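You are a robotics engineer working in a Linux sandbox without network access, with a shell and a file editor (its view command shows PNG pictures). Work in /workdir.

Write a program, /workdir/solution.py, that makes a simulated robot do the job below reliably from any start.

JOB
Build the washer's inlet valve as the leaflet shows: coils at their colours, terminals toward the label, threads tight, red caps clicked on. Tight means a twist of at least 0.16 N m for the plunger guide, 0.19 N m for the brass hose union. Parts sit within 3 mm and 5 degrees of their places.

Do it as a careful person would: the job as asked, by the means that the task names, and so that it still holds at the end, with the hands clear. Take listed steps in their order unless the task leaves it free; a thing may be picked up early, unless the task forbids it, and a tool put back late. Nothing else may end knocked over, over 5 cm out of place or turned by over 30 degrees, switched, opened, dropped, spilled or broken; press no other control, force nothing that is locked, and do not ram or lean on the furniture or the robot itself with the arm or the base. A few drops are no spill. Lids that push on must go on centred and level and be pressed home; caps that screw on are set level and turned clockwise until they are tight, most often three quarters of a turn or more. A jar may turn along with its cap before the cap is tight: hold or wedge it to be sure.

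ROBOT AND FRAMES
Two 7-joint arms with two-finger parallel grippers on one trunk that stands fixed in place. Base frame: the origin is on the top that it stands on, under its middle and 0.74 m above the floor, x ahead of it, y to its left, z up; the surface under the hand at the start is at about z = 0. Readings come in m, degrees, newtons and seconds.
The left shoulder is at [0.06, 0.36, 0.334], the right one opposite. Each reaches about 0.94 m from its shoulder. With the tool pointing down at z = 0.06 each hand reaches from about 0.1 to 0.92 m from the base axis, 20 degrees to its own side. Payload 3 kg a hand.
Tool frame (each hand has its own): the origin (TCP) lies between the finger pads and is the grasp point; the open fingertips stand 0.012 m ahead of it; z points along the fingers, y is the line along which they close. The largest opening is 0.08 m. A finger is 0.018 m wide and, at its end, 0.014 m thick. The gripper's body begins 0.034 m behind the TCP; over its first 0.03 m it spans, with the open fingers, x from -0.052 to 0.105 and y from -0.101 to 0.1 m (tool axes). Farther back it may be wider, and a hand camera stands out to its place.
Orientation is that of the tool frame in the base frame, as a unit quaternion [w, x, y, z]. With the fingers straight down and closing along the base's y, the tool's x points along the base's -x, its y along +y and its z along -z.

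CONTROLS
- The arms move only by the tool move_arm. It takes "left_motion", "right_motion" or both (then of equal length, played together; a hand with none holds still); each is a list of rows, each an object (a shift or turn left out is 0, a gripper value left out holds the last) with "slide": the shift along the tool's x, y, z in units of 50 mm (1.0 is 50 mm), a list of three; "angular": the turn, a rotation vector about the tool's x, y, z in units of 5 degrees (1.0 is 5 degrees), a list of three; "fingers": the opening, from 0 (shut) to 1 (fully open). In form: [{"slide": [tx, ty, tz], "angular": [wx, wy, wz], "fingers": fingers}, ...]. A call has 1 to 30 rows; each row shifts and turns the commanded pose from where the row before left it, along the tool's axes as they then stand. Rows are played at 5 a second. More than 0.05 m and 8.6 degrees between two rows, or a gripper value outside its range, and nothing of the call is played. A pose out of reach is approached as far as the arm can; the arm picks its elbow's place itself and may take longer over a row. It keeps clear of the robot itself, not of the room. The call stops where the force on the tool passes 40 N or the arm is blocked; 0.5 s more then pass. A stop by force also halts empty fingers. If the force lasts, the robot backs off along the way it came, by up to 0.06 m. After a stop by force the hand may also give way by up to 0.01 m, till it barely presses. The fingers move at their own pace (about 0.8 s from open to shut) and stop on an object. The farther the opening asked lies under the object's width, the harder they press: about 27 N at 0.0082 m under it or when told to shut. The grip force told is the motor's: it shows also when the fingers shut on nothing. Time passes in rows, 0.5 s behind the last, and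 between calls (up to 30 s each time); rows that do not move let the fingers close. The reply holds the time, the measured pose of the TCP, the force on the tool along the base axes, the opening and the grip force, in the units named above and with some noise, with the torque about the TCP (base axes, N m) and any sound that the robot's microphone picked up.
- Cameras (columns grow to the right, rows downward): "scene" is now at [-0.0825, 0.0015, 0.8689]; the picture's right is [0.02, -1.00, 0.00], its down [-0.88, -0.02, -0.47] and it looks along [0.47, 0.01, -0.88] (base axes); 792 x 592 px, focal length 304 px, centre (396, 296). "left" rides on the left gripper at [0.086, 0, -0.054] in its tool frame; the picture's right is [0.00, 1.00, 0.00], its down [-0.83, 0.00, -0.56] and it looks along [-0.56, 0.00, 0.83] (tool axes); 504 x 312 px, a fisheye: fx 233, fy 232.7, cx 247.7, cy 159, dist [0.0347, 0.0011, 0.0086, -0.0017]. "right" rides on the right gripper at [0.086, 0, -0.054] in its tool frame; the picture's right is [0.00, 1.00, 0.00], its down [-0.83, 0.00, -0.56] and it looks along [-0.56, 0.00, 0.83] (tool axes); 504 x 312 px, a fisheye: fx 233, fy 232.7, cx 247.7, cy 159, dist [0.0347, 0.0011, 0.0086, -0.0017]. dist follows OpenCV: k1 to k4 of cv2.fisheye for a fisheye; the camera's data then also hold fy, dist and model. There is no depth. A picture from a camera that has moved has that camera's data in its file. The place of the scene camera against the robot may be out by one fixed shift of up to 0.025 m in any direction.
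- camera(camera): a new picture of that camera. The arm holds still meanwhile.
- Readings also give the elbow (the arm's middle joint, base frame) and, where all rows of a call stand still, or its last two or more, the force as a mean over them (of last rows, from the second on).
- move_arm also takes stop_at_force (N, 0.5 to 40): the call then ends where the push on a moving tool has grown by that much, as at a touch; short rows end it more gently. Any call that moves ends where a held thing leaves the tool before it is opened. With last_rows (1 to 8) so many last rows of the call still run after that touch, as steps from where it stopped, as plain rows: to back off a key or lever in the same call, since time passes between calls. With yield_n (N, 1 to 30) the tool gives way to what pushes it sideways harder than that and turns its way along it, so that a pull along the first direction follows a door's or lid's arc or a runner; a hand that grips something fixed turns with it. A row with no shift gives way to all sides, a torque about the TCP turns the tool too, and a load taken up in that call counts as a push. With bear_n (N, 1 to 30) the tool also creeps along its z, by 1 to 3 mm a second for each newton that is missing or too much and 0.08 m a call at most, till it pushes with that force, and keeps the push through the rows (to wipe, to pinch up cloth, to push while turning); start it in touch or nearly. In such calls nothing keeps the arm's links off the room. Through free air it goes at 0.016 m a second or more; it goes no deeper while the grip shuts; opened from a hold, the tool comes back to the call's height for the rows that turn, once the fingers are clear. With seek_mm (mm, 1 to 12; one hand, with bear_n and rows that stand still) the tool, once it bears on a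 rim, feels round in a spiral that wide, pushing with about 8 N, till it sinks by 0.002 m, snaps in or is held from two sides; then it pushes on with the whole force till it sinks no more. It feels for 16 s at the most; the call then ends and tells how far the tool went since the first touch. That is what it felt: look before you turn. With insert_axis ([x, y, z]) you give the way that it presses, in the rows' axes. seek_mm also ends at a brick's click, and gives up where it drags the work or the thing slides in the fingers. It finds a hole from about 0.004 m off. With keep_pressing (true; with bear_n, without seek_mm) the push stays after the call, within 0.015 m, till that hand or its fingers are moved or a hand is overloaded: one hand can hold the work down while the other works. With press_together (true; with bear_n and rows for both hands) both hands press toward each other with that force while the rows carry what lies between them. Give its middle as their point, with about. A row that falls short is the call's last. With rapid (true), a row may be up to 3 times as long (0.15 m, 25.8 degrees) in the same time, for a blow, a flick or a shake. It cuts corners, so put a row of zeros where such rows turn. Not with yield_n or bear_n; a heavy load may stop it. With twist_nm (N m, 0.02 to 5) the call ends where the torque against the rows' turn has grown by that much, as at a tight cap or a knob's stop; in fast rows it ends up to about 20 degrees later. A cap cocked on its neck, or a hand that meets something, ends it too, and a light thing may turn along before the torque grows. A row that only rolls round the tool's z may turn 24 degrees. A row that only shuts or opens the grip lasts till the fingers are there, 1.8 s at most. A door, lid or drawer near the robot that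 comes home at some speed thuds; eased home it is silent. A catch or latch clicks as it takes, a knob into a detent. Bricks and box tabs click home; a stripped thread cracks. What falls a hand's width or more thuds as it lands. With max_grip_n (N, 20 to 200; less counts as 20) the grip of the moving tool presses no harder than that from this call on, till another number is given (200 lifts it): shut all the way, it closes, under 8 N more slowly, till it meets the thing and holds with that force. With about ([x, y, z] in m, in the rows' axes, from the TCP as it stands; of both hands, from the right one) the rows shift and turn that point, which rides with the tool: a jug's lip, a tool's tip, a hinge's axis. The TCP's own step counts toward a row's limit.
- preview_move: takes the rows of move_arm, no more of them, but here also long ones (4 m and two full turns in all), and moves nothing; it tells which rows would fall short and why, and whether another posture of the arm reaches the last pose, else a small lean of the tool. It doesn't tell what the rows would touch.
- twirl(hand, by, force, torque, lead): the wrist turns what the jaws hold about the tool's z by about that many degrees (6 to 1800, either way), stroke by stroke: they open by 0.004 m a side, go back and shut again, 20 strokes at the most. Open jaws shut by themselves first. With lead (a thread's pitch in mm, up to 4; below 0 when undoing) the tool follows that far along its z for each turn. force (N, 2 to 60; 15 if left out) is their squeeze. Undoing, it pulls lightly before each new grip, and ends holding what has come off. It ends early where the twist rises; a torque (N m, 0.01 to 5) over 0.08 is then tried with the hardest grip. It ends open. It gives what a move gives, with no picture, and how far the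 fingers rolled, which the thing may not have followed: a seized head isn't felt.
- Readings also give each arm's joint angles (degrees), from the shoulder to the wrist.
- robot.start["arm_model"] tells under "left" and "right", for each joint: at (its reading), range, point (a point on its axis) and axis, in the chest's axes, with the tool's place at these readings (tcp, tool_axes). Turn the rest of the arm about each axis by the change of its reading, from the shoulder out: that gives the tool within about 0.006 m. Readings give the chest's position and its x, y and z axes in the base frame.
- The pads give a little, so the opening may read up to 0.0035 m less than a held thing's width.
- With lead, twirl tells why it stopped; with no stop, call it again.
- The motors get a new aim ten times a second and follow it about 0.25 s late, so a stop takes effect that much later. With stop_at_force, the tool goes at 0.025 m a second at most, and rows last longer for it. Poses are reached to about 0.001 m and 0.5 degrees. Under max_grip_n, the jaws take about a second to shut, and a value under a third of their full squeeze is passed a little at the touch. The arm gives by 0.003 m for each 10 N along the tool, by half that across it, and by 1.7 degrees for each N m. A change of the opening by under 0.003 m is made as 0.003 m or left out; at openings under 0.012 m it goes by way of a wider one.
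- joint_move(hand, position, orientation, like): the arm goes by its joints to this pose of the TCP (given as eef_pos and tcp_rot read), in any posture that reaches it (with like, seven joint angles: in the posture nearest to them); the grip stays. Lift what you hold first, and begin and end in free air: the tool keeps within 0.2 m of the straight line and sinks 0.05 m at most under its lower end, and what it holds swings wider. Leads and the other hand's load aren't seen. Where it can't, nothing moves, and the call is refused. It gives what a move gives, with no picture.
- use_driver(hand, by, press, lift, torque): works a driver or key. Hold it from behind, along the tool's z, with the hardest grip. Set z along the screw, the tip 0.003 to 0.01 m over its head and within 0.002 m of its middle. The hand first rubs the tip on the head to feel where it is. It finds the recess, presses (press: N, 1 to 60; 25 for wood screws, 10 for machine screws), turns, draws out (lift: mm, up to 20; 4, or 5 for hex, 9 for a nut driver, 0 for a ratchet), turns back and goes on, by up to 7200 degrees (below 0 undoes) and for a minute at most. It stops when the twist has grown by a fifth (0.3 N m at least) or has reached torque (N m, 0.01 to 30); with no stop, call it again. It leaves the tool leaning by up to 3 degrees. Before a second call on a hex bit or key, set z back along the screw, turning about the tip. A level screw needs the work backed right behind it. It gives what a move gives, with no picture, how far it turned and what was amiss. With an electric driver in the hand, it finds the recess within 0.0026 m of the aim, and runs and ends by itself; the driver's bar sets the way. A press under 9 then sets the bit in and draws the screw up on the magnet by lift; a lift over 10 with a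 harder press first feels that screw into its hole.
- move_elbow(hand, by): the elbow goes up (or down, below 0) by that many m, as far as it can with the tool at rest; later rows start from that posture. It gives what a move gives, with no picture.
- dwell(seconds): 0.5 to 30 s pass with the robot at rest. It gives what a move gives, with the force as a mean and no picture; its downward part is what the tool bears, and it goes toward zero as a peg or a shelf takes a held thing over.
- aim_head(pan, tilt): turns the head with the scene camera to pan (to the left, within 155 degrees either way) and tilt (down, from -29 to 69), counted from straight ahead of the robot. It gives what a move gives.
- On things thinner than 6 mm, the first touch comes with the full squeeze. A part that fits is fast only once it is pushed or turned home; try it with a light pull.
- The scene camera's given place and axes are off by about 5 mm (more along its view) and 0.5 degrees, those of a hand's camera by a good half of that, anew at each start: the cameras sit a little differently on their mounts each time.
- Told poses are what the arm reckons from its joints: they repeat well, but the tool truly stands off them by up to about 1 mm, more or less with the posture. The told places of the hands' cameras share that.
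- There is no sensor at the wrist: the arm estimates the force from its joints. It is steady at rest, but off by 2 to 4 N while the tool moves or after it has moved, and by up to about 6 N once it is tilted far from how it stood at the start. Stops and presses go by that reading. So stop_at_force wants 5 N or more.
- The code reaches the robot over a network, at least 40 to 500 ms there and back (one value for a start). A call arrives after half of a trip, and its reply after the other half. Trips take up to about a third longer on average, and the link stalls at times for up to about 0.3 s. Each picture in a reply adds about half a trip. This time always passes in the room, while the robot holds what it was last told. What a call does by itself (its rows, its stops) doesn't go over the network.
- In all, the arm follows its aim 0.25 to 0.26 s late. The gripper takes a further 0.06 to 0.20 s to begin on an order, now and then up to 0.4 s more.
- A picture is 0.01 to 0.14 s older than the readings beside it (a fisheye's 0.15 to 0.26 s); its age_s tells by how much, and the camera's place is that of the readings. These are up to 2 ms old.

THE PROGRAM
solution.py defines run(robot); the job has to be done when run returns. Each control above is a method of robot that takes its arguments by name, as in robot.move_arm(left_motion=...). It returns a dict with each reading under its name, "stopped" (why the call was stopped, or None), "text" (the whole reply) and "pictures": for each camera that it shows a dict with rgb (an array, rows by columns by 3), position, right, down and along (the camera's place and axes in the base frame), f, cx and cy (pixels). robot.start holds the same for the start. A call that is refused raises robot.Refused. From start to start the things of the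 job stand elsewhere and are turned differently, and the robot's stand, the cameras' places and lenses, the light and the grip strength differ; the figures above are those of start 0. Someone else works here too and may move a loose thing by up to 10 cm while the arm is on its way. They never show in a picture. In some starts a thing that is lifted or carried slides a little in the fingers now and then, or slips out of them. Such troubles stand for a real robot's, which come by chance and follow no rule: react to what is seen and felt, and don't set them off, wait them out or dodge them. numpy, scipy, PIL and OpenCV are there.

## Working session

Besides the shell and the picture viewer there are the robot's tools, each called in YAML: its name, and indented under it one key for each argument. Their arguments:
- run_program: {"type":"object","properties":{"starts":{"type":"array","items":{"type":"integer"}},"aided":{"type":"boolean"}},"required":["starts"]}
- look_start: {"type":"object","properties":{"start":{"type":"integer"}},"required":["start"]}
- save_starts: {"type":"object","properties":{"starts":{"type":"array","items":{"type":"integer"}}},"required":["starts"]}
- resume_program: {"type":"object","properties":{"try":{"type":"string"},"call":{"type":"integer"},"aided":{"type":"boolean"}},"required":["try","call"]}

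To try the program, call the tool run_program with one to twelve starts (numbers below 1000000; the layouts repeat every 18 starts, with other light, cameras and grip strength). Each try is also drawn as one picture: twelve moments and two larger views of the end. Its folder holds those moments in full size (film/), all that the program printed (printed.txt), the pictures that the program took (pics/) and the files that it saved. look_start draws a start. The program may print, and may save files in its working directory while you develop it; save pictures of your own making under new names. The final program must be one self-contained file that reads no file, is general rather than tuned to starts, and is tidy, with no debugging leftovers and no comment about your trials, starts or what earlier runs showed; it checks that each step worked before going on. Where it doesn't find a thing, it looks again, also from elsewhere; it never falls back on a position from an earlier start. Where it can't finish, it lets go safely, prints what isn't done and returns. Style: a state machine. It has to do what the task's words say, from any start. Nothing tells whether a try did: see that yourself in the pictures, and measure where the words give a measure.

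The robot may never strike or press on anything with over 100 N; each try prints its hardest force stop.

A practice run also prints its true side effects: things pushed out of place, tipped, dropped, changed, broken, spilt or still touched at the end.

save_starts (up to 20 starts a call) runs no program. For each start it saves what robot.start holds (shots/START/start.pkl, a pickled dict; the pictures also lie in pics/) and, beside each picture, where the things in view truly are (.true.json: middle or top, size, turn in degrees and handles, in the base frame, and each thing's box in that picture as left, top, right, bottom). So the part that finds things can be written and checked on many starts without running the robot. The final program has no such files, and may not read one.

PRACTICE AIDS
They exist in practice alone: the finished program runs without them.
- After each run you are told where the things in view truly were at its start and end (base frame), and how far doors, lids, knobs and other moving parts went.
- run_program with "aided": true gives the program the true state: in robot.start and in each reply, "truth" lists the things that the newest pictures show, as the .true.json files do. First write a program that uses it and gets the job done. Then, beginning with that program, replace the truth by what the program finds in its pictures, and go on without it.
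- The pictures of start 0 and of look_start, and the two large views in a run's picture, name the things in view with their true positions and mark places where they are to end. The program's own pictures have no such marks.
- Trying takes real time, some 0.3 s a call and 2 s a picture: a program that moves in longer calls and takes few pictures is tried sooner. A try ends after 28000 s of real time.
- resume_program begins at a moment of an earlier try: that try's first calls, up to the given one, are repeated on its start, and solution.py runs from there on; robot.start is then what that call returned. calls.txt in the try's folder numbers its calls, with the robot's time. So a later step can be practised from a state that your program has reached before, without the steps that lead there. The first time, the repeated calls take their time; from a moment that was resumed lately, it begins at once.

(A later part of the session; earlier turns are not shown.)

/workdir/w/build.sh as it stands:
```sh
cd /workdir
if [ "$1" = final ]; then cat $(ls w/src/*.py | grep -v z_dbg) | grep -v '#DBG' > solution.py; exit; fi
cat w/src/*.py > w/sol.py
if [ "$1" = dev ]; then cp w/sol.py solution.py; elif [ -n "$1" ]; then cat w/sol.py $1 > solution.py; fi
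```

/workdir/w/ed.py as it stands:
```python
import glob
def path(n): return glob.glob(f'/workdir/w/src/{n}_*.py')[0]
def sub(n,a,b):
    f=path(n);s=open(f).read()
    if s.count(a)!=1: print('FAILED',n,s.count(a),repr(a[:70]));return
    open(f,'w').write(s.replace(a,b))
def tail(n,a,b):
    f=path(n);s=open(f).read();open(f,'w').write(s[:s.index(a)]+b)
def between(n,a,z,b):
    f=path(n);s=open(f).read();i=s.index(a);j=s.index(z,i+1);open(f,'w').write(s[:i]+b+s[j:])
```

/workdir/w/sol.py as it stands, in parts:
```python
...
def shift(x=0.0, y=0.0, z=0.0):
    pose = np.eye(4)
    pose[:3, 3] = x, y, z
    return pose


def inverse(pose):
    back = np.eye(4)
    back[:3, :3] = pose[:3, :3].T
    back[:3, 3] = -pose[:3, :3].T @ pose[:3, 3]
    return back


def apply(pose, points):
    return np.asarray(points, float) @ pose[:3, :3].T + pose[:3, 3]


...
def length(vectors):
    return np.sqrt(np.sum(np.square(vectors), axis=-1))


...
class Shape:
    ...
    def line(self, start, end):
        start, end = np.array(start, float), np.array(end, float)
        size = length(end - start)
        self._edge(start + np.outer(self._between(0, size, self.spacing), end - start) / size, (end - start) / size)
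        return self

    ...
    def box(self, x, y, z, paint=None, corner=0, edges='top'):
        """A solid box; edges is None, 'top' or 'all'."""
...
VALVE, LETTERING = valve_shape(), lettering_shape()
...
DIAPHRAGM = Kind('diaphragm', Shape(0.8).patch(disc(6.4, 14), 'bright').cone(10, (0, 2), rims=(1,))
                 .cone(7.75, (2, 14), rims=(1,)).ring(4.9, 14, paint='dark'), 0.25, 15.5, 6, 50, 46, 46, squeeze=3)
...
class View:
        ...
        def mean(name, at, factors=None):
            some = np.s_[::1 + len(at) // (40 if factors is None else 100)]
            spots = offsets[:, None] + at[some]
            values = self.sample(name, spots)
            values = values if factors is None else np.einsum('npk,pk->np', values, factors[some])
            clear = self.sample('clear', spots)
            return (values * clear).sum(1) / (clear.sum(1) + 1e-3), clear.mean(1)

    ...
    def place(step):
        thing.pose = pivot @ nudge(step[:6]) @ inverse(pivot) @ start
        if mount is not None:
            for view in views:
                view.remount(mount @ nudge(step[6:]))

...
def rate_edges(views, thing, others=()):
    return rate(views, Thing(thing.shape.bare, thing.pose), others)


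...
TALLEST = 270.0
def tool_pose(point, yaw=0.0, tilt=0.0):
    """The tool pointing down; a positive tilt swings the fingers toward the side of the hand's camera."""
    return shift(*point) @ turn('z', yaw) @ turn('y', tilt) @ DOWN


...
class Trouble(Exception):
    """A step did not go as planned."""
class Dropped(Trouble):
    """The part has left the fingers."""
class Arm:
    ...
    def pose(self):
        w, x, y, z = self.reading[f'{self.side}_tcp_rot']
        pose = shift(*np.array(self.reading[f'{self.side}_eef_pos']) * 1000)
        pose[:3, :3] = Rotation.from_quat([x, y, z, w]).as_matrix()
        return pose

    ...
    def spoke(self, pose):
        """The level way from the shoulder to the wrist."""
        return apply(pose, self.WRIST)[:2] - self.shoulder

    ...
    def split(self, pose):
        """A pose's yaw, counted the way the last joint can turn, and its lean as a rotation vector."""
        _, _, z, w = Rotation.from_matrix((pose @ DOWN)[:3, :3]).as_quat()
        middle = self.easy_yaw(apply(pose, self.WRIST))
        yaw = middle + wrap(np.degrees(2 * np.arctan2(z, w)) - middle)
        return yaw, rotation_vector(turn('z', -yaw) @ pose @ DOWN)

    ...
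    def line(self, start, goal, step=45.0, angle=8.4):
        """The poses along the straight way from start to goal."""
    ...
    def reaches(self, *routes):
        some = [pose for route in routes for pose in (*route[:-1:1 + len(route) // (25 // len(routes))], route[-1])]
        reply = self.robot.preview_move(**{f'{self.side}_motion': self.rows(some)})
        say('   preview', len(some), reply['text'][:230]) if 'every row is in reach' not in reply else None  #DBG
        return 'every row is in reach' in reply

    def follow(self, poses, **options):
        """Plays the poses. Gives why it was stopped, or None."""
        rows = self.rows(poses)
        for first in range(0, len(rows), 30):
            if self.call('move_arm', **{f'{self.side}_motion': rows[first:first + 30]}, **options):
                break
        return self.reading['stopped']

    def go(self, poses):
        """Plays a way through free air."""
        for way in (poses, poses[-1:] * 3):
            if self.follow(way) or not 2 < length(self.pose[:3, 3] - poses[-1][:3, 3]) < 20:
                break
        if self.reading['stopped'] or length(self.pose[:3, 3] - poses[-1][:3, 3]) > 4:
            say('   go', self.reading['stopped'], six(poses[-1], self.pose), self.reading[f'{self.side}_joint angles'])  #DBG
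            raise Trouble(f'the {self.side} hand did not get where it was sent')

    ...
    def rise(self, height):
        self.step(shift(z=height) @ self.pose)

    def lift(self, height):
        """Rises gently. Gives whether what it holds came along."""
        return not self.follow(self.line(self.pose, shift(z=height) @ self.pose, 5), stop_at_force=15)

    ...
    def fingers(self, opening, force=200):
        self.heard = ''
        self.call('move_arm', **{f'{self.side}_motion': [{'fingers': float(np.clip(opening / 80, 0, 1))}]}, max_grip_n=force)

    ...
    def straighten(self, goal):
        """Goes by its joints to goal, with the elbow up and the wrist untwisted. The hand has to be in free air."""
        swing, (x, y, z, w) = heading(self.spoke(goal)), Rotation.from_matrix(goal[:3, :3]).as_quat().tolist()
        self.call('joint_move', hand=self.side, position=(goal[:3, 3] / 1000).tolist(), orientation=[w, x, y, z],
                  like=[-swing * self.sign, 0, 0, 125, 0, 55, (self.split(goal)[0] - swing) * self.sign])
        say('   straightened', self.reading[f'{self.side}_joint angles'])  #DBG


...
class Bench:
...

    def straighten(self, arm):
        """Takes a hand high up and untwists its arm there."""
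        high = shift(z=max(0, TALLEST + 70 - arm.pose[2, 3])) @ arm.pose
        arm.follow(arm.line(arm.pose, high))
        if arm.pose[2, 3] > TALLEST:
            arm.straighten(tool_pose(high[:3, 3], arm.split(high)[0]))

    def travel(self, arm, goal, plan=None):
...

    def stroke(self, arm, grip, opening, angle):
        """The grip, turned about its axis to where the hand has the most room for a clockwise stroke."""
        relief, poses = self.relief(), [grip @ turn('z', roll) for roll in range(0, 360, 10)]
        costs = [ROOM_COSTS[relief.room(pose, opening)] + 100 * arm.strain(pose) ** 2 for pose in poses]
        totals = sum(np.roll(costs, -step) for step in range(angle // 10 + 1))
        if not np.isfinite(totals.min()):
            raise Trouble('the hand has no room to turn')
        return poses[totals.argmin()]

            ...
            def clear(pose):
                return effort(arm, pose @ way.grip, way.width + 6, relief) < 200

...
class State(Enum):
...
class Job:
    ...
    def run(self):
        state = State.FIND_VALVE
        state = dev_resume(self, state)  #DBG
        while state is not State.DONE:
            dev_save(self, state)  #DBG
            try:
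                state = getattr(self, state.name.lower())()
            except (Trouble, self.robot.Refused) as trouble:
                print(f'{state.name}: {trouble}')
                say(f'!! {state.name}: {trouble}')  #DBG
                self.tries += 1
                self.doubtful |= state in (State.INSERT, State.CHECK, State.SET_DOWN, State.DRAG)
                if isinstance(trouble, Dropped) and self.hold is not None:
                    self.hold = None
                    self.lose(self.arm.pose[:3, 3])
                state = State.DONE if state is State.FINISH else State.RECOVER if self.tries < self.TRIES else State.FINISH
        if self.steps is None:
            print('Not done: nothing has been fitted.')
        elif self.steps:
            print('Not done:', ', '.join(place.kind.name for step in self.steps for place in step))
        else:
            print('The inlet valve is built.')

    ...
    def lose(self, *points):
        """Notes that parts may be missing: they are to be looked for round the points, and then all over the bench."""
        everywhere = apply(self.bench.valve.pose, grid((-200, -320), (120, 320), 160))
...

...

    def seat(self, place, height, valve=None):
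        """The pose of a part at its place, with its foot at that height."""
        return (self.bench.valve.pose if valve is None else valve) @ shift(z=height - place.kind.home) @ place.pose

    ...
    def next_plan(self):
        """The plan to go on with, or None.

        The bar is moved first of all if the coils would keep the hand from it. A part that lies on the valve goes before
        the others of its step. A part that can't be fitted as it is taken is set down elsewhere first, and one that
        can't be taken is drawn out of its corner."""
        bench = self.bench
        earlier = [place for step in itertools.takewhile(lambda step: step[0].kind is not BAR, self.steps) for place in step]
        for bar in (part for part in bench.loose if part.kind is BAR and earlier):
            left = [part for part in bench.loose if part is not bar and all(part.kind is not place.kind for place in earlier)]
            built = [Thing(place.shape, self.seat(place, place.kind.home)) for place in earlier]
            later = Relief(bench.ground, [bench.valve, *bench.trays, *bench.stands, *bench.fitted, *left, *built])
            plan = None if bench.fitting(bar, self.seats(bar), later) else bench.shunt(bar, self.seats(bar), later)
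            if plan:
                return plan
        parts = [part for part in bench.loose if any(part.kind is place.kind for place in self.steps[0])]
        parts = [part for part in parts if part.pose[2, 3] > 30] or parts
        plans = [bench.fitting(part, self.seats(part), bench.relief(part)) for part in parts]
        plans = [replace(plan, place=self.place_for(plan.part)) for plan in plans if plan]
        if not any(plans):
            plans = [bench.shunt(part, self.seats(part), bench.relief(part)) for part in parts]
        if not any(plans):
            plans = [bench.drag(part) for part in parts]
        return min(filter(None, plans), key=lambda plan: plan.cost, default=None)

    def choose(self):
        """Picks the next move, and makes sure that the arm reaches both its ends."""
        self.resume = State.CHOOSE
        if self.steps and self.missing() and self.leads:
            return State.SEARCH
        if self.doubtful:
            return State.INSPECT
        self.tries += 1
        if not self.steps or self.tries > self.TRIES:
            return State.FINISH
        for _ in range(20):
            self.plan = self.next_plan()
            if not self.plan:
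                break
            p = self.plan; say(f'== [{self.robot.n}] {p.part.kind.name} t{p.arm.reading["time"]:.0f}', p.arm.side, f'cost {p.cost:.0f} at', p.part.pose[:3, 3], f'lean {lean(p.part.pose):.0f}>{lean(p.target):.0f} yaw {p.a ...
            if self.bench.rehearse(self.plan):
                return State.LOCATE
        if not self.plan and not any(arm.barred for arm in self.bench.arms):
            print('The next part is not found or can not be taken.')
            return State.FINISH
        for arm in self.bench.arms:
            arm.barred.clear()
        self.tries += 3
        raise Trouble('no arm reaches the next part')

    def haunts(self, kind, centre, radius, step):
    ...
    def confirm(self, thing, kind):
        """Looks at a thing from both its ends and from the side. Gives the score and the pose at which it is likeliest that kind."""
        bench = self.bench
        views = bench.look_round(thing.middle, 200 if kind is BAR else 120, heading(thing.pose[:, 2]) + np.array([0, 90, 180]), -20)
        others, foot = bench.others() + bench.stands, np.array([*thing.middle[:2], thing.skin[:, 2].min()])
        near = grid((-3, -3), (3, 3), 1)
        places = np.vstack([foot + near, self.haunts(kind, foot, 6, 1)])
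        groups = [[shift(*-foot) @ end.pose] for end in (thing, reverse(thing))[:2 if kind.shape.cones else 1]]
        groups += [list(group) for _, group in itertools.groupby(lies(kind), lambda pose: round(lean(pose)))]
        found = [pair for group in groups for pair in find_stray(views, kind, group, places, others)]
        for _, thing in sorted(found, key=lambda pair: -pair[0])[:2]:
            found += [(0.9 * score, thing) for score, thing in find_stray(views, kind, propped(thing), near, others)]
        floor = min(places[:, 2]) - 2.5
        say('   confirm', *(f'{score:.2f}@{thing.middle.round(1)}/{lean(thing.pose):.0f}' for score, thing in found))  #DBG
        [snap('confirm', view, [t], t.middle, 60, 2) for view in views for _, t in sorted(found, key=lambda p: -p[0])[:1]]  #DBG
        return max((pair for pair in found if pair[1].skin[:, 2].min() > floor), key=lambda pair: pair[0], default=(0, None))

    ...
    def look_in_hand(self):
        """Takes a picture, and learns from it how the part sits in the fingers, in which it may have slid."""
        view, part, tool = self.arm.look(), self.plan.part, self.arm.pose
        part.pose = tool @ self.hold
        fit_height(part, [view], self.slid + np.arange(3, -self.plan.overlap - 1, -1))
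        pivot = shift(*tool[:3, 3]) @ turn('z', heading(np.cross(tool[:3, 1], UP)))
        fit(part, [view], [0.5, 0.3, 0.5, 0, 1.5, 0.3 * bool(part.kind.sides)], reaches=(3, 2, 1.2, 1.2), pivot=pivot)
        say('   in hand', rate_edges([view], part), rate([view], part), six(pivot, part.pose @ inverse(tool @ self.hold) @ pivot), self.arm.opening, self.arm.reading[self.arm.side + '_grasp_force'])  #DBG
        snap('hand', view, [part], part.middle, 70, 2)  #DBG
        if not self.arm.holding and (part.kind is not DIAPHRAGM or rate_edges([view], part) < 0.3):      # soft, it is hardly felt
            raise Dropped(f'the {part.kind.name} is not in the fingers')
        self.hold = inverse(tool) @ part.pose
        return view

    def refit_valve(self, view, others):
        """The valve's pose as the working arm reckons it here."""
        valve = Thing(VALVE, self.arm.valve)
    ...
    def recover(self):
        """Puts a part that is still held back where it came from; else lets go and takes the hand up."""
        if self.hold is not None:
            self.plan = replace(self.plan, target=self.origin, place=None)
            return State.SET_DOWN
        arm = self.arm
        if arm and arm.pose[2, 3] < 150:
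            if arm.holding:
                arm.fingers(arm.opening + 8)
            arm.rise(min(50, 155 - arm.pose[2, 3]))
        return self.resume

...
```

```bash
cd /workdir/w; python3 - <<'E'
from ed import *
sub('h','''    def straighten(self, arm):
        """Takes a hand high up and untwists its arm there."""
        high = shift(z=max(0, TALLEST + 70 - arm.pose[2, 3])) @ arm.pose
        arm.follow(arm.line(arm.pose, high))
        if arm.pose[2, 3] > TALLEST:
            arm.straighten(tool_pose(high[:3, 3], arm.split(high)[0]))
''','''    def straighten(self, arm):
        """Takes a hand high up and untwists its arm there."""
        arm.withdraw(TALLEST + 70, 45)
        if arm.pose[2, 3] > TALLEST:
            arm.straighten(tool_pose(arm.pose[:3, 3], arm.split(arm.pose)[0]))
''')
sub('f','''    def lift(self, height):''','''    def withdraw(self, height, step):
        """Goes up to a height as far as it can: straight, or where that is blocked, slanting toward its own shoulder."""
        for _ in range(12):
            rest, inward = height - self.pose[2, 3], -self.spoke(self.pose) / length(self.spoke(self.pose))
            ways = (self.line(self.pose, shift(*aside * inward, min(up, rest)) @ self.pose, step)
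                    for aside, up in ((0, rest), (0, 25), (30, 25), (40, 5)))
            way = rest > 5 and next((way for way in ways if self.reaches(way)), None)
            if not way or self.follow(way):
                break

    def lift(self, height):''')
sub('f','''            raise Trouble(f'the {self.side} hand did not get where it was sent')''','''            self.barred.append(poses[-1])
            raise Trouble(f'the {self.side} hand did not get where it was sent')''')
sub('i','''        if arm and arm.pose[2, 3] < 150:
            if arm.holding:
                arm.fingers(arm.opening + 8)
            arm.rise(min(50, 155 - arm.pose[2, 3]))
''','''        if arm and arm.pose[2, 3] < 150:
            if arm.holding:
                arm.fingers(arm.opening + 8)
            arm.withdraw(min(arm.pose[2, 3] + 50, 160), 6)
''')
sub('i','''                    self.lose(self.arm.pose[:3, 3])''','''                    self.lose(self.arm.pose[:3, 3], self.origin[:3, 3])''')
sub('i','''        if not self.arm.holding and (part.kind is not DIAPHRAGM or rate_edges([view], part) < 0.3):      # soft, it is hardly felt
            raise Dropped(f'the {part.kind.name} is not in the fingers')
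        self.hold = inverse(tool) @ part.pose
''','''        self.hold = inverse(tool) @ part.pose
        seen = part.kind is DIAPHRAGM and self.slid < 6 and rate_edges([view], part) > 0.3      # soft, it is hardly felt
        if not (self.arm.holding or seen):
            raise Dropped(f'the {part.kind.name} is not in the fingers')
''')
sub('h','''    def stroke(self, arm, grip, opening, angle):''','''    def cuts_valve(self, thing):
        """Whether a thing would have to reach into the valve's body to be where it seems to be."""
        skin = apply(inverse(self.valve.pose), thing.skin)
        return np.mean(np.any([np.all((skin > box[:, 0] + 1.5) & (skin < box[:, 1] - 1.5), axis=1) for box in VALVE.boxes], axis=0)) > 0.15

    def stroke(self, arm, grip, opening, angle):''')
sub('i','''        return max((pair for pair in found if pair[1].skin[:, 2].min() > floor), key=lambda pair: pair[0], default=(0, None))''',
'''        found = [(score, thing) for score, thing in found if thing.skin[:, 2].min() > floor and not bench.cuts_valve(thing)]
        return max(found, key=lambda pair: pair[0], default=(0, None))''')
sub('i','''        if not self.plan and not any(arm.barred for arm in self.bench.arms):
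            print('The next part is not found or can not be taken.')
            return State.FINISH
        for arm in self.bench.arms:
            arm.barred.clear()
        self.tries += 3
        raise Trouble('no arm reaches the next part')
''','''        due = self.due()
        if not due:
            print('The next part is not found.')
            return State.FINISH
        if not any(arm.barred for arm in self.bench.arms):      # what can't be taken at all may have been seen wrongly
            self.bench.loose = [part for part in self.bench.loose if part not in due]
            self.mirages += 2 * [part.middle for part in due]
            self.lose(*(part.middle for part in due))
        for arm in self.bench.arms:
            arm.barred.clear()
        self.tries += 1
        raise Trouble('no arm reaches the next part')
''')
sub('i','''        parts = [part for part in bench.loose if any(part.kind is place.kind for place in self.steps[0])]
        parts = [part for part in parts if part.pose[2, 3] > 30] or parts
''','''        parts = [part for part in self.due() if part.pose[2, 3] > 30] or self.due()
''')
sub('i','''    def seat(self, place, height, valve=None):''','''    def due(self):
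        """The loose parts of the step that comes next."""
        return [part for part in self.bench.loose if any(part.kind is place.kind for place in self.steps[0])]

    def seat(self, place, height, valve=None):''')
E
cat go.sh; cat r_go.py; cd ..; python3 - <<'E'
exec(open('/workdir/w/st.py').read())
E
cat w/st.py
```

```text
cd /workdir; bash w/build.sh w/r_go.py; echo "RESUME='/workdir/runs/$1/st_$2.pkl';FORCE=${3:-0}" >> solution.py
import re as _re
exec(open('/workdir/w/r_res.py').read().split('def run(')[0])
def run(robot):
    robot=Counted(robot);job=Job(robot);state=dev_resume(job,None);t0=_os.times()[4]
    if FORCE:
        sh=Bench.shunt;cnt=[0]
        def once_none(*a):
            cnt[0]+=1
            return None if cnt[0]==1 else sh(*a)
        Bench.shunt=once_none
    kind=job.steps[0][0].kind
    while state not in (State.DONE,State.FINISH):
        was=state;n=[0]
        def once(s): n[0]+=1;return n[0]>1
        state=spin(job,state,once)
        if was is State.SEARCH: truth(job,kind,job.arm.pose[:3,3])
        if state is State.LOCATE and job.plan.place: break
        if _os.times()[4]-t0>620: break
    say('#### result',state.name,f'{_os.times()[4]-t0:.0f}s')
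import os,sys,glob,re,time;os.environ['DEV']='1';os.chdir('/workdir')
exec(open('/workdir/w/sol.py').read())
class R: start={};Refused=Exception
def state(f):
    job=Job(Counted(R));st=dev_load(job,f);return job,st
def relief_png(rel,name='w/a.png',marks=()):
    g=rel.grids[0].astype(float)/10
    im=cv2.applyColorMap(np.clip(np.sqrt(g/270)*255,0,255).astype(np.uint8),cv2.COLORMAP_VIRIDIS)
    for p in marks: cv2.circle(im,(int(p[1]-Relief.ORIGIN[1]),int(p[0]-Relief.ORIGIN[0])),2,(0,0,255),-1)
    im=im[::-1,::-1][:, 350:1750].copy()
    if name: cv2.imwrite(name,im)
    return im
```

```bash
cd /workdir; bash w/build.sh dev; echo "RESUME='/workdir/runs/052_start35/st_328.pkl'" >> solution.py
```

```text
(no output)
```

resume_program:
  try: "runs/052_start35"
  call: 328

```text
start 35: the program ran to its end; ended at 1854 s after 519 calls; force stops 1, the hardest at 40 N; side effects: none; picture: runs/053_start35/film.png
truly, at the start (base frame, m): rubber diaphragm middle [0.229, 0.27, 0.011], turned 91.0 degrees; blue coil middle [0.321, -0.301, 0.017], turned -65.0 degrees; rubber diaphragm middle [0.275, 0.27, 0.011], turned 91.0 degrees; steel plunger middle [0.3, 0.205, 0.021], turned 91.0 degrees; yellow coil middle [0.393, -0.277, 0.017], turned -79.0 degrees; rubber diaphragm middle [0.321, 0.271, 0.011], turned 91.0 degrees; steel plunger middle [0.35, 0.205, 0.021], turned 91.0 degrees; green coil middle [0.248, -0.323, 0.017], turned -69.0 degrees; clamp bar middle [0.46, 0.017, 0.017], turned -92.0 degrees; flow limiter middle [0.374, 0.271, 0.017], turned 91.0 degrees; mesh strainer middle [0.42, 0.206, 0.015], turned 91.0 degrees; plunger guide middle [0.226, -0.261, 0.033], turned 107.0 degrees; plunger guide middle [0.289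, -0.242, 0.033], turned 107.0 degrees; plunger guide middle [0.352, -0.223, 0.033], turned 107.0 degrees; push cap middle [0.417, -0.203, 0.012], turned 107.0 degrees; push cap middle [0.442, -0.258, 0.012], turned 107.0 degrees
truly, at the end (base frame, m): blue coil middle [0.358, 0.058, 0.076], turned -89.0 degrees; yellow coil middle [0.359, 0.0, 0.076], turned -90.0 degrees; green coil middle [0.359, -0.058, 0.076], turned -90.0 degrees; clamp bar middle [0.364, -0.001, 0.092], turned -90.0 degrees; plunger guide middle [0.365, -0.058, 0.071], turned 107.0 degrees; plunger guide middle [0.365, 0.0, 0.071], turned 107.0 degrees; plunger guide middle [0.365, 0.058, 0.071], turned 121.0 degrees; push cap middle [0.365, -0.102, 0.102], turned 107.0 degrees; push cap middle [0.365, 0.102, 0.102], turned 127.0 degrees; brass hose union middle [0.303, 0.0, 0.069], turned 76.0 degrees; thumb nut middle [0.323, 0.612, 0.088], turned -90.0 degrees; pump housing middle [0.311, 0.56, 0.091], turned -90.0 degrees; thumb nut middle [0.323, 0.508, 0.088], turned -90.0 degrees; red scrap tray middle [0.333, 0.73, 0.015], turned -90.0 degrees; drain pump leaflet middle [0.612, 0.56, 0.133], turned -90.0 degrees; new impeller middle [0.313, 0.42, 0.012], turned -70.0 degrees
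The inlet valve is built.
```

```bash
cd /workdir; head -n 14 runs/053_start35/log.txt | cut -c1-250; grep -c . runs/053_start35/log.txt; grep '^!!\|STOP\|preview' runs/053_start35/log.txt | cut -c1-200; for s in 36 37 39 40; do echo $s; grep '^!!\|STOP\|preview\|   go \|met' runs/052_start$s/log.txt | cut -c1-170; done; grep -B3 -A3 'have not shut' runs/052_start37/log.txt | cut -c1-200; bash w/build.sh dev
```

```text
[330]
   preview 9 left hand would fall short: row 1, 2, 3, 4, 5, 6, 7, 8, 9 (row 1: the arm would meet the other arm; short by 0.006 m and 0.0 degrees; another posture of the arm reaches the last pose)
   preview 5 left hand would fall short: row 1, 2, 3, 4, 5 (row 1: the arm would meet the other arm; short by 0.004 m and 0.0 degrees; another posture of the arm reaches the last pose)
== [336] plunger guide t723 left cost 9 at [ 287.3 -241.5    4. ] lean 0>0 yaw -0>-0 tilt -0>-0 aside 0 to [363.9  -0.   49. ] q3 143.30
   preview 18 left hand would fall short: row 4, 5, 9, 10 (row 4: the arm would meet the other arm; short by 0.041 m and 0.0 degrees; another posture of the arm reaches the last pose)
   straightened [65.4, 9.2, 3.7, 105.5, -0.4, 65.3, 69.9]
   locate [(0.48, array([-0.3, -0.4,  0. ,  0. ,  0. ,  0. ]))] []
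   grasp 0.26 refit [-0.2 -0.1  0.7  0.   0.   0. ] off [ 0.1 -0.5  1.5  0.3 -0.5 -0.3]
   width 15.10 15.70 16.60
   rises [42 60 48 44 46 36 25 21 23 21 25 14 11 11  7  0  0  0  0  0  0  0  0  0  0  0  0  0  0  0  0  0  0  0  0  0]
   in hand 0.33 0.16 [ 0.1 -0.1 -0.2  0.  -1.7  0. ] 15.10 16.50
   rises [69 79 75 65 52 37 33 28 31 32 22 19 16 12  8  0  0  0  0  0  0  0  0  0  0  0  0  0  0  0  0  0  0  0  0  0]
   in hand 0.61 0.27 [ 0.7  0.3  0.  -0.  -1.5 -0. ] 15.10 16.20
   valve [0.2 0.  0.2 0.  0.  0. ]
142
   preview 9 left hand would fall short: row 1, 2, 3, 4, 5, 6, 7, 8, 9 (row 1: the arm would meet the other arm; short by 0.006 m and 0.0 degrees; another posture of the arm reaches the last pose)
   preview 5 left hand would fall short: row 1, 2, 3, 4, 5 (row 1: the arm would meet the other arm; short by 0.004 m and 0.0 degrees; another posture of the arm reaches the last pose)
   preview 18 left hand would fall short: row 4, 5, 9, 10 (row 4: the arm would meet the other arm; short by 0.041 m and 0.0 degrees; another posture of the arm reaches the last pose)
36
   preview 22 right hand would fall short: row 10 (row 10: the arm would meet the other arm; short by 0.02 m and 16.0 degrees; another posture of the arm reaches the last
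   preview 20 left hand would fall short: row 11, 12 (row 11: the arm would meet the other arm; short by 0.008 m and 0.0 degrees; another posture of the arm reaches the l
37
!! GRASP: the fingers have not shut on the yellow coil as they should
39
!! LOCATE: the yellow coil is no longer where it was
40
   locate [(0.82, array([-0.2, -0.5,  0. ,  0. ,  0. ,  0. ]))] []
   grasp 0.00 refit [-0.   0.4  0.5  0.   0.  -0.2] off [ 0.6  0.7  1.3 -0.4 -0.1 -0.5]
   width 27.00 36 0.00
!! GRASP: the fingers have not shut on the yellow coil as they should
[498]
[499]
search yellow coil [ 345.4 -308.5   17.5] 0.67@[ 336. -259.   17.]/1 0.32@[ 348. -264.   18.]/1 0.27@[ 339. -268.   18.]/2 0.14@[ 346. -252.   17.]/2 0.08@[ 374. -279.   29.]/94
```

run_program:
  starts: [41,42,43,44,45,46,47,48,49,50,51,52]

```text
start 41: the program ran to its end; ended at 2154 s after 827 calls; force stops 0; side effects: none; picture: runs/054_start41/film.png
truly, at the start (base frame, m): rubber diaphragm middle [0.199, 0.24, 0.011], turned 96.0 degrees; steel plunger middle [0.225, 0.176, 0.021], turned 96.0 degrees; blue coil middle [0.3, -0.275, 0.017], turned -77.0 degrees; rubber diaphragm middle [0.245, 0.244, 0.011], turned 96.0 degrees; steel plunger middle [0.275, 0.181, 0.021], turned 96.0 degrees; yellow coil middle [0.376, -0.267, 0.017], turned -91.0 degrees; rubber diaphragm middle [0.291, 0.249, 0.011], turned 96.0 degrees; steel plunger middle [0.325, 0.186, 0.021], turned 96.0 degrees; green coil middle [0.225, -0.281, 0.017], turned -81.0 degrees; clamp bar middle [0.471, 0.002, 0.017], turned -98.0 degrees; flow limiter middle [0.343, 0.254, 0.017], turned 96.0 degrees; mesh strainer middle [0.395, 0.192, 0.015], turned 96.0 degrees; plunger guide middle [0.216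, -0.216, 0.033], turned 95.0 degrees; plunger guide middle [0.281, -0.21, 0.033], turned 95.0 degrees; plunger guide middle [0.347, -0.205, 0.033], turned 95.0 degrees; push cap middle [0.415, -0.199, 0.012], turned 95.0 degrees
truly, at the end (base frame, m): blue coil middle [0.358, 0.058, 0.076], turned -89.0 degrees; yellow coil middle [0.359, 0.0, 0.076], turned -90.0 degrees; green coil middle [0.359, -0.057, 0.076], turned -90.0 degrees; clamp bar middle [0.364, 0.0, 0.092], turned -90.0 degrees; flow limiter middle [0.303, 0.0, 0.049], turned 81.0 degrees; mesh strainer middle [0.304, 0.001, 0.066], turned 155.0 degrees; plunger guide middle [0.365, -0.058, 0.071], turned 50.0 degrees; plunger guide middle [0.365, 0.0, 0.071], turned 104.0 degrees; plunger guide middle [0.365, 0.058, 0.071], turned 100.0 degrees; push cap middle [0.365, 0.102, 0.102], turned 94.0 degrees; push cap middle [0.365, -0.102, 0.102], turned 96.0 degrees; brass hose union middle [0.303, 0.0, 0.069], turned 104.0 degrees; pump housing middle [0.311, 0.56, 0.091], turned -90.0 degrees; thumb nut middle [0.323, 0.508, 0.088], turned -90.0 degrees; drain pump leaflet middle [0.611, 0.56, 0.133], turned -90.0 degrees; new impeller middle [0.313, 0.42, 0.012], turned -70.0 degrees
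The inlet valve is built.

start 42: the program ran to its end; ended at 2000 s after 829 calls; force stops 0; side effects: none; picture: runs/054_start42/film.png
truly, at the start (base frame, m): rubber diaphragm middle [0.249, 0.27, 0.011], turned 93.0 degrees; steel plunger middle [0.272, 0.205, 0.021], turned 93.0 degrees; blue coil middle [0.362, -0.297, 0.017], turned -70.0 degrees; rubber diaphragm middle [0.295, 0.272, 0.011], turned 93.0 degrees; steel plunger middle [0.322, 0.207, 0.021], turned 93.0 degrees; yellow coil middle [0.436, -0.28, 0.017], turned -84.0 degrees; rubber diaphragm middle [0.341, 0.274, 0.011], turned 93.0 degrees; steel plunger middle [0.372, 0.21, 0.021], turned 93.0 degrees; green coil middle [0.287, -0.312, 0.017], turned -74.0 degrees; clamp bar middle [0.465, 0.013, 0.017], turned -93.0 degrees; flow limiter middle [0.394, 0.277, 0.017], turned 93.0 degrees; mesh strainer middle [0.442, 0.213, 0.015], turned 93.0 degrees; plunger guide middle [0.27, -0.249, 0.033], turned 102.0 degrees; plunger guide middle [0.335, -0.235, 0.033], turned 102.0 degrees; plunger guide middle [0.399, -0.222, 0.033], turned 102.0 degrees; push cap middle [0.466, -0.208, 0.012], turned 102.0 degrees
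truly, at the end (base frame, m): blue coil middle [0.358, 0.059, 0.076], turned -91.0 degrees; yellow coil middle [0.358, -0.001, 0.076], turned -90.0 degrees; green coil middle [0.359, -0.058, 0.076], turned -90.0 degrees; clamp bar middle [0.365, 0.0, 0.092], turned -90.0 degrees; plunger guide middle [0.365, -0.058, 0.071], turned 101.0 degrees; plunger guide middle [0.365, 0.0, 0.071], turned 98.0 degrees; plunger guide middle [0.365, 0.058, 0.071], turned 99.0 degrees; push cap middle [0.365, 0.102, 0.102], turned 102.0 degrees; push cap middle [0.365, -0.102, 0.102], turned 105.0 degrees; brass hose union middle [0.303, 0.0, 0.069], turned 105.0 degrees; thumb nut middle [0.323, 0.612, 0.088], turned -90.0 degrees; pump housing middle [0.311, 0.56, 0.091], turned -90.0 degrees; thumb nut middle [0.323, 0.508, 0.088], turned -90.0 degrees; red scrap tray middle [0.333, 0.73, 0.015], turned -90.0 degrees; drain pump leaflet middle [0.612, 0.56, 0.133], turned -90.0 degrees; new impeller middle [0.313, 0.42, 0.012], turned -70.0 degrees
INSERT: the part slipped out of the fingers
The inlet valve is built.

start 43: the program ran to its end; ended at 1694 s after 807 calls; force stops 1, the hardest at 40 N; side effects: none; picture: runs/054_start43/film.png
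truly, at the start (base frame, m): rubber diaphragm middle [0.179, 0.256, 0.011], turned 90.0 degrees; steel plunger middle [0.2, 0.19, 0.021], turned 90.0 degrees; blue coil middle [0.347, -0.285, 0.017], turned -64.0 degrees; rubber diaphragm middle [0.225, 0.256, 0.011], turned 90.0 degrees; steel plunger middle [0.25, 0.19, 0.021], turned 90.0 degrees; yellow coil middle [0.418, -0.26, 0.017], turned -78.0 degrees; rubber diaphragm middle [0.271, 0.256, 0.011], turned 90.0 degrees; steel plunger middle [0.3, 0.19, 0.021], turned 90.0 degrees; green coil middle [0.274, -0.308, 0.017], turned -68.0 degrees; clamp bar middle [0.471, 0.053, 0.017], turned -82.0 degrees; flow limiter middle [0.324, 0.257, 0.017], turned 90.0 degrees; mesh strainer middle [0.37, 0.191, 0.015], turned 90.0 degrees; plunger guide middle [0.251, -0.247, 0.033], turned 108.0 degrees; plunger guide middle [0.313, -0.226, 0.033], turned 108.0 degrees; plunger guide middle [0.376, -0.206, 0.033], turned 108.0 degrees; push cap middle [0.441, -0.185, 0.012], turned 108.0 degrees
truly, at the end (base frame, m): blue coil middle [0.358, 0.058, 0.076], turned -90.0 degrees; yellow coil middle [0.358, 0.0, 0.076], turned -90.0 degrees; green coil middle [0.358, -0.057, 0.076], turned -90.0 degrees; clamp bar middle [0.365, 0.001, 0.092], turned -90.0 degrees; flow limiter middle [0.303, 0.0, 0.049], turned 76.0 degrees; mesh strainer middle [0.302, 0.001, 0.066], turned 45.0 degrees; plunger guide middle [0.365, -0.058, 0.071], turned 77.0 degrees; plunger guide middle [0.365, 0.0, 0.071], turned 108.0 degrees; plunger guide middle [0.365, 0.058, 0.071], turned 118.0 degrees; push cap middle [0.365, -0.102, 0.102], turned 107.0 degrees; push cap middle [0.365, 0.102, 0.102], turned 108.0 degrees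; brass hose union middle [0.303, 0.0, 0.069], turned 90.0 degrees; thumb nut middle [0.323, 0.612, 0.088], turned -90.0 degrees; pump housing middle [0.311, 0.56, 0.091], turned -90.0 degrees; thumb nut middle [0.323, 0.508, 0.088], turned -90.0 degrees; red scrap tray middle [0.333, 0.73, 0.015], turned -90.0 degrees
The inlet valve is built.

start 44: the program ran to its end; ended at 2101 s after 830 calls; force stops 0; side effects: none; picture: runs/054_start44/film.png
truly, at the start (base frame, m): rubber diaphragm middle [0.226, 0.308, 0.011], turned 86.0 degrees; steel plunger middle [0.241, 0.24, 0.021], turned 86.0 degrees; blue coil middle [0.242, -0.26, 0.017], turned -87.0 degrees; rubber diaphragm middle [0.271, 0.305, 0.011], turned 86.0 degrees; steel plunger middle [0.291, 0.237, 0.021], turned 86.0 degrees; yellow coil middle [0.318, -0.265, 0.017], turned -101.0 degrees; rubber diaphragm middle [0.317, 0.301, 0.011], turned 86.0 degrees; steel plunger middle [0.341, 0.234, 0.021], turned 86.0 degrees; green coil middle [0.166, -0.252, 0.017], turned -91.0 degrees; clamp bar middle [0.466, 0.015, 0.017], turned -96.0 degrees; flow limiter middle [0.37, 0.298, 0.017], turned 86.0 degrees; mesh strainer middle [0.41, 0.229, 0.015], turned 86.0 degrees; plunger guide middle [0.168, -0.187, 0.033], turned 85.0 degrees; plunger guide middle [0.234, -0.193, 0.033], turned 85.0 degrees; plunger guide middle [0.3, -0.199, 0.033], turned 85.0 degrees; push cap middle [0.367, -0.205, 0.012], turned 85.0 degrees
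truly, at the end (base frame, m): blue coil middle [0.358, 0.058, 0.076], turned -91.0 degrees; yellow coil middle [0.358, 0.0, 0.076], turned -90.0 degrees; green coil middle [0.359, -0.058, 0.076], turned -90.0 degrees; clamp bar middle [0.365, -0.001, 0.092], turned -90.0 degrees; mesh strainer middle [0.304, 0.0, 0.066], turned 56.0 degrees; plunger guide middle [0.365, -0.058, 0.071], turned 94.0 degrees; plunger guide middle [0.365, 0.0, 0.071], turned 86.0 degrees; plunger guide middle [0.365, 0.058, 0.071], turned 99.0 degrees; push cap middle [0.365, -0.102, 0.102], turned 86.0 degrees; push cap middle [0.365, 0.102, 0.102], turned 86.0 degrees; brass hose union middle [0.303, 0.0, 0.069], turned 92.0 degrees; thumb nut middle [0.323, 0.612, 0.088], turned -90.0 degrees; pump housing middle [0.311, 0.56, 0.091], turned -90.0 degrees; thumb nut middle [0.323, 0.508, 0.088], turned -90.0 degrees; red scrap tray middle [0.333, 0.73, 0.015], turned -90.0 degrees; drain pump leaflet middle [0.611, 0.56, 0.133], turned -90.0 degrees
The inlet valve is built.

start 45: the program ran to its end; ended at 2191 s after 844 calls; force stops 0; side effects: none; picture: runs/054_start45/film.png
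truly, at the start (base frame, m): rubber diaphragm middle [0.155, 0.25, 0.011], turned 94.0 degrees; blue coil middle [0.276, -0.274, 0.017], turned -75.0 degrees; rubber diaphragm middle [0.201, 0.253, 0.011], turned 94.0 degrees; yellow coil middle [0.351, -0.263, 0.017], turned -89.0 degrees; rubber diaphragm middle [0.247, 0.256, 0.011], turned 94.0 degrees; steel plunger middle [0.279, 0.192, 0.021], turned 94.0 degrees; green coil middle [0.2, -0.283, 0.017], turned -79.0 degrees; clamp bar middle [0.461, 0.036, 0.017], turned -87.0 degrees; flow limiter middle [0.3, 0.26, 0.017], turned 94.0 degrees; mesh strainer middle [0.349, 0.197, 0.015], turned 94.0 degrees; plunger guide middle [0.189, -0.218, 0.033], turned 97.0 degrees; plunger guide middle [0.254, -0.21, 0.033], turned 97.0 degrees; plunger guide middle [0.32, -0.202, 0.033], turned 97.0 degrees; push cap middle [0.387, -0.193, 0.012], turned 97.0 degrees; push cap middle [0.403, -0.252, 0.012], turned 97.0 degrees; brass hose union middle [0.351, 0.263, 0.032], turned 94.0 degrees
truly, at the end (base frame, m): blue coil middle [0.358, 0.058, 0.076], turned -90.0 degrees; yellow coil middle [0.358, -0.001, 0.076], turned -90.0 degrees; green coil middle [0.359, -0.058, 0.076], turned -90.0 degrees; clamp bar middle [0.365, 0.0, 0.092], turned -90.0 degrees; mesh strainer middle [0.303, 0.0, 0.066], turned 34.0 degrees; plunger guide middle [0.365, -0.058, 0.071], turned 98.0 degrees; plunger guide middle [0.365, 0.0, 0.071], turned 100.0 degrees; plunger guide middle [0.365, 0.058, 0.071], turned 95.0 degrees; push cap middle [0.365, -0.102, 0.102], turned 113.0 degrees; push cap middle [0.365, 0.102, 0.102], turned 94.0 degrees; brass hose union middle [0.303, 0.0, 0.069], turned 79.0 degrees; pump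 housing middle [0.311, 0.56, 0.091], turned -90.0 degrees; thumb nut middle [0.323, 0.508, 0.088], turned -90.0 degrees; drain pump leaflet middle [0.612, 0.56, 0.133], turned -90.0 degrees; new impeller middle [0.313, 0.42, 0.012], turned -70.0 degrees
The inlet valve is built.

start 46: the program did not end by itself; ended at 145 s after 66 calls; force stops 0; side effects: none; picture: runs/054_start46/film.png
truly, at the start (base frame, m): rubber diaphragm middle [0.28, 0.349, 0.011], turned 91.0 degrees; steel plunger middle [0.301, 0.284, 0.021], turned 91.0 degrees; blue coil middle [0.276, -0.195, 0.017], turned -94.0 degrees; rubber diaphragm middle [0.326, 0.35, 0.011], turned 91.0 degrees; steel plunger middle [0.351, 0.284, 0.021], turned 91.0 degrees; yellow coil middle [0.35, -0.21, 0.017], turned -108.0 degrees; rubber diaphragm middle [0.372, 0.351, 0.011], turned 91.0 degrees; steel plunger middle [0.401, 0.285, 0.021], turned 91.0 degrees; green coil middle [0.202, -0.179, 0.017], turned -98.0 degrees; clamp bar middle [0.471, 0.073, 0.017], turned -99.0 degrees; flow limiter middle [0.425, 0.352, 0.017], turned 91.0 degrees; mesh strainer middle [0.471, 0.286, 0.015], turned 91.0 degrees; plunger guide middle [0.212, -0.114, 0.033], turned 78.0 degrees; plunger guide middle [0.276, -0.128, 0.033], turned 78.0 degrees; plunger guide middle [0.341, -0.142, 0.033], turned 78.0 degrees; push cap middle [0.407, -0.156, 0.012], turned 78.0 degrees
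truly, at the end (base frame, m): rubber diaphragm middle [0.28, 0.349, 0.011], turned 91.0 degrees; blue coil middle [0.276, -0.195, 0.017], turned -94.0 degrees; yellow coil middle [0.35, -0.21, 0.017], turned -108.0 degrees; green coil middle [0.202, -0.179, 0.017], turned -98.0 degrees; clamp bar middle [0.206, 0.073, 0.003], turned -104.0 degrees; mesh strainer middle [0.471, 0.286, 0.015], turned 91.0 degrees; plunger guide middle [0.212, -0.114, 0.033], turned 78.0 degrees; plunger guide middle [0.276, -0.128, 0.033], turned 78.0 degrees; plunger guide middle [0.341, -0.142, 0.033], turned 78.0 degrees; push cap middle [0.407, -0.156, 0.012], turned 78.0 degrees; push cap middle [0.403, -0.216, 0.012], turned 78.0 degrees; grey coil tray middle [0.297, -0.168, 0.006], turned -102.0 degrees; bar rest middle [0.471, 0.073, 0.007], turned -99.0 degrees; grey seal tray middle [0.375, 0.321, 0.007], turned -89.0 degrees; inlet valve leaflet middle [0.632, 0.083, 0.133], turned -90.0 degrees; yellow tea towel middle [0.604, -0.749, 0.028], its own corners [[0.589, -0.779, 0.001], [0.547, -0.833, 0.008], [0.63, -0.811, 0.001], [0.623, -0.581, 0.001]], 21% lying open

start 47: the program ran to its end; ended at 2168 s after 830 calls; force stops 0; side effects: none; picture: runs/054_start47/film.png
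truly, at the start (base frame, m): rubber diaphragm middle [0.244, 0.307, 0.011], turned 74.0 degrees; blue coil middle [0.353, -0.262, 0.017], turned -92.0 degrees; rubber diaphragm middle [0.288, 0.294, 0.011], turned 74.0 degrees; steel plunger middle [0.293, 0.224, 0.021], turned 74.0 degrees; yellow coil middle [0.428, -0.273, 0.017], turned -106.0 degrees; rubber diaphragm middle [0.332, 0.281, 0.011], turned 74.0 degrees; steel plunger middle [0.341, 0.21, 0.021], turned 74.0 degrees; green coil middle [0.278, -0.248, 0.017], turned -96.0 degrees; clamp bar middle [0.474, -0.002, 0.017], turned -86.0 degrees; flow limiter middle [0.383, 0.267, 0.017], turned 74.0 degrees; mesh strainer middle [0.408, 0.191, 0.015], turned 74.0 degrees; plunger guide middle [0.286, -0.183, 0.033], turned 80.0 degrees; plunger guide middle [0.351, -0.194, 0.033], turned 80.0 degrees; plunger guide middle [0.416, -0.206, 0.033], turned 80.0 degrees; push cap middle [0.483, -0.217, 0.012], turned 80.0 degrees; push cap middle [0.48, -0.278, 0.012], turned 80.0 degrees
truly, at the end (base frame, m): blue coil middle [0.358, 0.059, 0.076], turned -90.0 degrees; yellow coil middle [0.358, 0.001, 0.076], turned -90.0 degrees; green coil middle [0.358, -0.057, 0.076], turned -91.0 degrees; clamp bar middle [0.365, 0.0, 0.092], turned -90.0 degrees; plunger guide middle [0.365, -0.058, 0.071], turned 53.0 degrees; plunger guide middle [0.365, 0.0, 0.071], turned 79.0 degrees; plunger guide middle [0.365, 0.058, 0.071], turned 114.0 degrees; push cap middle [0.365, 0.102, 0.102], turned 80.0 degrees; push cap middle [0.365, -0.102, 0.102], turned 82.0 degrees; brass hose union middle [0.303, 0.0, 0.069], turned 78.0 degrees; pump housing middle [0.311, 0.56, 0.091], turned -90.0 degrees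; thumb nut middle [0.323, 0.508, 0.088], turned -90.0 degrees; drain pump leaflet middle [0.611, 0.56, 0.133], turned -90.0 degrees; new impeller middle [0.313, 0.42, 0.012], turned -70.0 degrees
INSERT: the diaphragm is not in the fingers
The inlet valve is built.

start 48: the simulator could not run this start; take another

start 49: the program ran to its end; ended at 2131 s after 838 calls; force stops 0; side effects: none; picture: runs/054_start49/film.png
truly, at the start (base frame, m): rubber diaphragm middle [0.223, 0.292, 0.011], turned 85.0 degrees; steel plunger middle [0.238, 0.224, 0.021], turned 85.0 degrees; blue coil middle [0.337, -0.286, 0.017], turned -72.0 degrees; rubber diaphragm middle [0.269, 0.288, 0.011], turned 85.0 degrees; steel plunger middle [0.288, 0.22, 0.021], turned 85.0 degrees; yellow coil middle [0.412, -0.271, 0.017], turned -86.0 degrees; rubber diaphragm middle [0.315, 0.284, 0.011], turned 85.0 degrees; steel plunger middle [0.338, 0.216, 0.021], turned 85.0 degrees; green coil middle [0.262, -0.3, 0.017], turned -76.0 degrees; clamp bar middle [0.468, 0.038, 0.017], turned -82.0 degrees; flow limiter middle [0.368, 0.28, 0.017], turned 85.0 degrees; mesh strainer middle [0.407, 0.211, 0.015], turned 85.0 degrees; plunger guide middle [0.247, -0.236, 0.033], turned 100.0 degrees; plunger guide middle [0.312, -0.224, 0.033], turned 100.0 degrees; plunger guide middle [0.377, -0.212, 0.033], turned 100.0 degrees; push cap middle [0.444, -0.2, 0.012], turned 100.0 degrees
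truly, at the end (base frame, m): blue coil middle [0.358, 0.058, 0.076], turned -91.0 degrees; yellow coil middle [0.358, 0.0, 0.076], turned -90.0 degrees; green coil middle [0.358, -0.058, 0.076], turned -91.0 degrees; clamp bar middle [0.365, 0.0, 0.092], turned -90.0 degrees; plunger guide middle [0.365, -0.058, 0.071], turned 58.0 degrees; plunger guide middle [0.365, 0.0, 0.071], turned 103.0 degrees; plunger guide middle [0.365, 0.058, 0.071], turned 105.0 degrees; push cap middle [0.365, -0.102, 0.102], turned 102.0 degrees; push cap middle [0.365, 0.102, 0.102], turned 107.0 degrees; brass hose union middle [0.303, 0.0, 0.069], turned 84.0 degrees; thumb nut middle [0.323, 0.612, 0.088], turned -90.0 degrees; pump housing middle [0.311, 0.56, 0.091], turned -90.0 degrees; thumb nut middle [0.323, 0.508, 0.088], turned -90.0 degrees; red scrap tray middle [0.333, 0.73, 0.015], turned -90.0 degrees; drain pump leaflet middle [0.612, 0.56, 0.133], turned -90.0 degrees; new impeller middle [0.313, 0.42, 0.012], turned -70.0 degrees
The inlet valve is built.

start 50: the simulator could not run this start; take another

start 51: the program crashed; ended at 2491 s after 846 calls; force stops 1, the hardest at 40 N; side effects: none; picture: runs/054_start51/film.png
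truly, at the start (base frame, m): rubber diaphragm middle [0.227, -0.205, 0.011], turned 80.0 degrees; steel plunger middle [0.235, -0.273, 0.021], turned 80.0 degrees; blue coil middle [0.245, -0.776, 0.017], turned -84.0 degrees; rubber diaphragm middle [0.272, -0.213, 0.011], turned 80.0 degrees; steel plunger middle [0.284, -0.282, 0.021], turned 80.0 degrees; yellow coil middle [0.321, -0.777, 0.017], turned -98.0 degrees; rubber diaphragm middle [0.318, -0.221, 0.011], turned 80.0 degrees; steel plunger middle [0.333, -0.291, 0.021], turned 80.0 degrees; green coil middle [0.169, -0.773, 0.017], turned -88.0 degrees; clamp bar middle [0.471, -0.526, 0.017], turned -92.0 degrees; flow limiter middle [0.37, -0.23, 0.017], turned 80.0 degrees; mesh strainer middle [0.402, -0.303, 0.015], turned 80.0 degrees; plunger guide middle [0.167, -0.707, 0.033], turned 88.0 degrees; plunger guide middle [0.233, -0.709, 0.033], turned 88.0 degrees; plunger guide middle [0.299, -0.712, 0.033], turned 88.0 degrees; push cap middle [0.367, -0.714, 0.012], turned 88.0 degrees
truly, at the end (base frame, m): blue coil middle [0.359, -0.441, 0.076], turned -90.0 degrees; rubber diaphragm middle [0.366, -0.442, 0.053], turned 30.0 degrees; steel plunger middle [0.366, -0.442, 0.068], turned 24.0 degrees; clamp bar middle [0.365, -0.499, 0.092], turned -90.0 degrees; flow limiter middle [0.421, -0.273, 0.017], turned 80.0 degrees; mesh strainer middle [0.402, -0.303, 0.015], turned 81.0 degrees; plunger guide middle [0.365, -0.442, 0.071], turned 86.0 degrees; push cap middle [0.365, -0.398, 0.102], turned 88.0 degrees; brass hose union middle [0.422, -0.24, 0.032], turned 80.0 degrees; grey seal tray middle [0.316, -0.251, 0.007], turned -100.0 degrees; new impeller middle [0.313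, -0.08, 0.012], turned -70.0 degrees; bar rest middle [0.471, -0.526, 0.007], turned -92.0 degrees; inlet valve leaflet middle [0.617, -0.474, 0.133], turned -90.0 degrees; thumb nut middle [0.323, 0.008, 0.088], turned -90.0 degrees; pump housing middle [0.311, 0.06, 0.091], turned -90.0 degrees; drain pump leaflet middle [0.612, 0.06, 0.133], turned -90.0 degrees
GRASP: the part slipped out of the fingers
dev limit

start 52: the program crashed; ended at 2705 s after 878 calls; force stops 1, the hardest at 40 N; side effects: none; picture: runs/054_start52/film.png
truly, at the start (base frame, m): rubber diaphragm middle [0.209, -0.247, 0.011], turned 93.0 degrees; steel plunger middle [0.232, -0.312, 0.021], turned 93.0 degrees; blue coil middle [0.205, -0.762, 0.017], turned -99.0 degrees; rubber diaphragm middle [0.255, -0.245, 0.011], turned 93.0 degrees; steel plunger middle [0.282, -0.309, 0.021], turned 93.0 degrees; yellow coil middle [0.278, -0.783, 0.017], turned -113.0 degrees; rubber diaphragm middle [0.301, -0.242, 0.011], turned 93.0 degrees; steel plunger middle [0.332, -0.307, 0.021], turned 93.0 degrees; green coil middle [0.132, -0.739, 0.017], turned -103.0 degrees; clamp bar middle [0.477, -0.506, 0.017], turned -102.0 degrees; flow limiter middle [0.353, -0.24, 0.017], turned 93.0 degrees; mesh strainer middle [0.402, -0.304, 0.015], turned 93.0 degrees; plunger guide middle [0.149, -0.675, 0.033], turned 73.0 degrees; plunger guide middle [0.212, -0.695, 0.033], turned 73.0 degrees; plunger guide middle [0.275, -0.715, 0.033], turned 73.0 degrees; push cap middle [0.339, -0.735, 0.012], turned 73.0 degrees
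truly, at the end (base frame, m): rubber diaphragm middle [0.365, -0.5, 0.053], turned 98.0 degrees; steel plunger middle [0.365, -0.5, 0.068], turned 95.0 degrees; rubber diaphragm middle [0.366, -0.441, 0.053], turned 77.0 degrees; steel plunger middle [0.366, -0.442, 0.068], turned 48.0 degrees; green coil middle [0.358, -0.558, 0.076], turned -90.0 degrees; clamp bar middle [0.365, -0.5, 0.092], turned -90.0 degrees; flow limiter middle [0.421, -0.272, 0.017], turned 91.0 degrees; mesh strainer middle [0.402, -0.304, 0.015], turned 93.0 degrees; brass hose union middle [0.406, -0.238, 0.032], turned 93.0 degrees; grey seal tray middle [0.305, -0.273, 0.007], turned -87.0 degrees; new impeller middle [0.313, -0.08, 0.012], turned -70.0 degrees; bar rest middle [0.476, -0.506, 0.007], turned -102.0 degrees; inlet valve leaflet middle [0.628, -0.467, 0.133], turned -90.0 degrees; thumb nut middle [0.323, 0.008, 0.088], turned -90.0 degrees; pump housing middle [0.311, 0.06, 0.091], turned -90.0 degrees; drain pump leaflet middle [0.612, 0.06, 0.133], turned -90.0 degrees
LOCATE: the blue coil is no longer where it was
GRASP: the fingers have not shut on the flow limiter as they should
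dev limit
```

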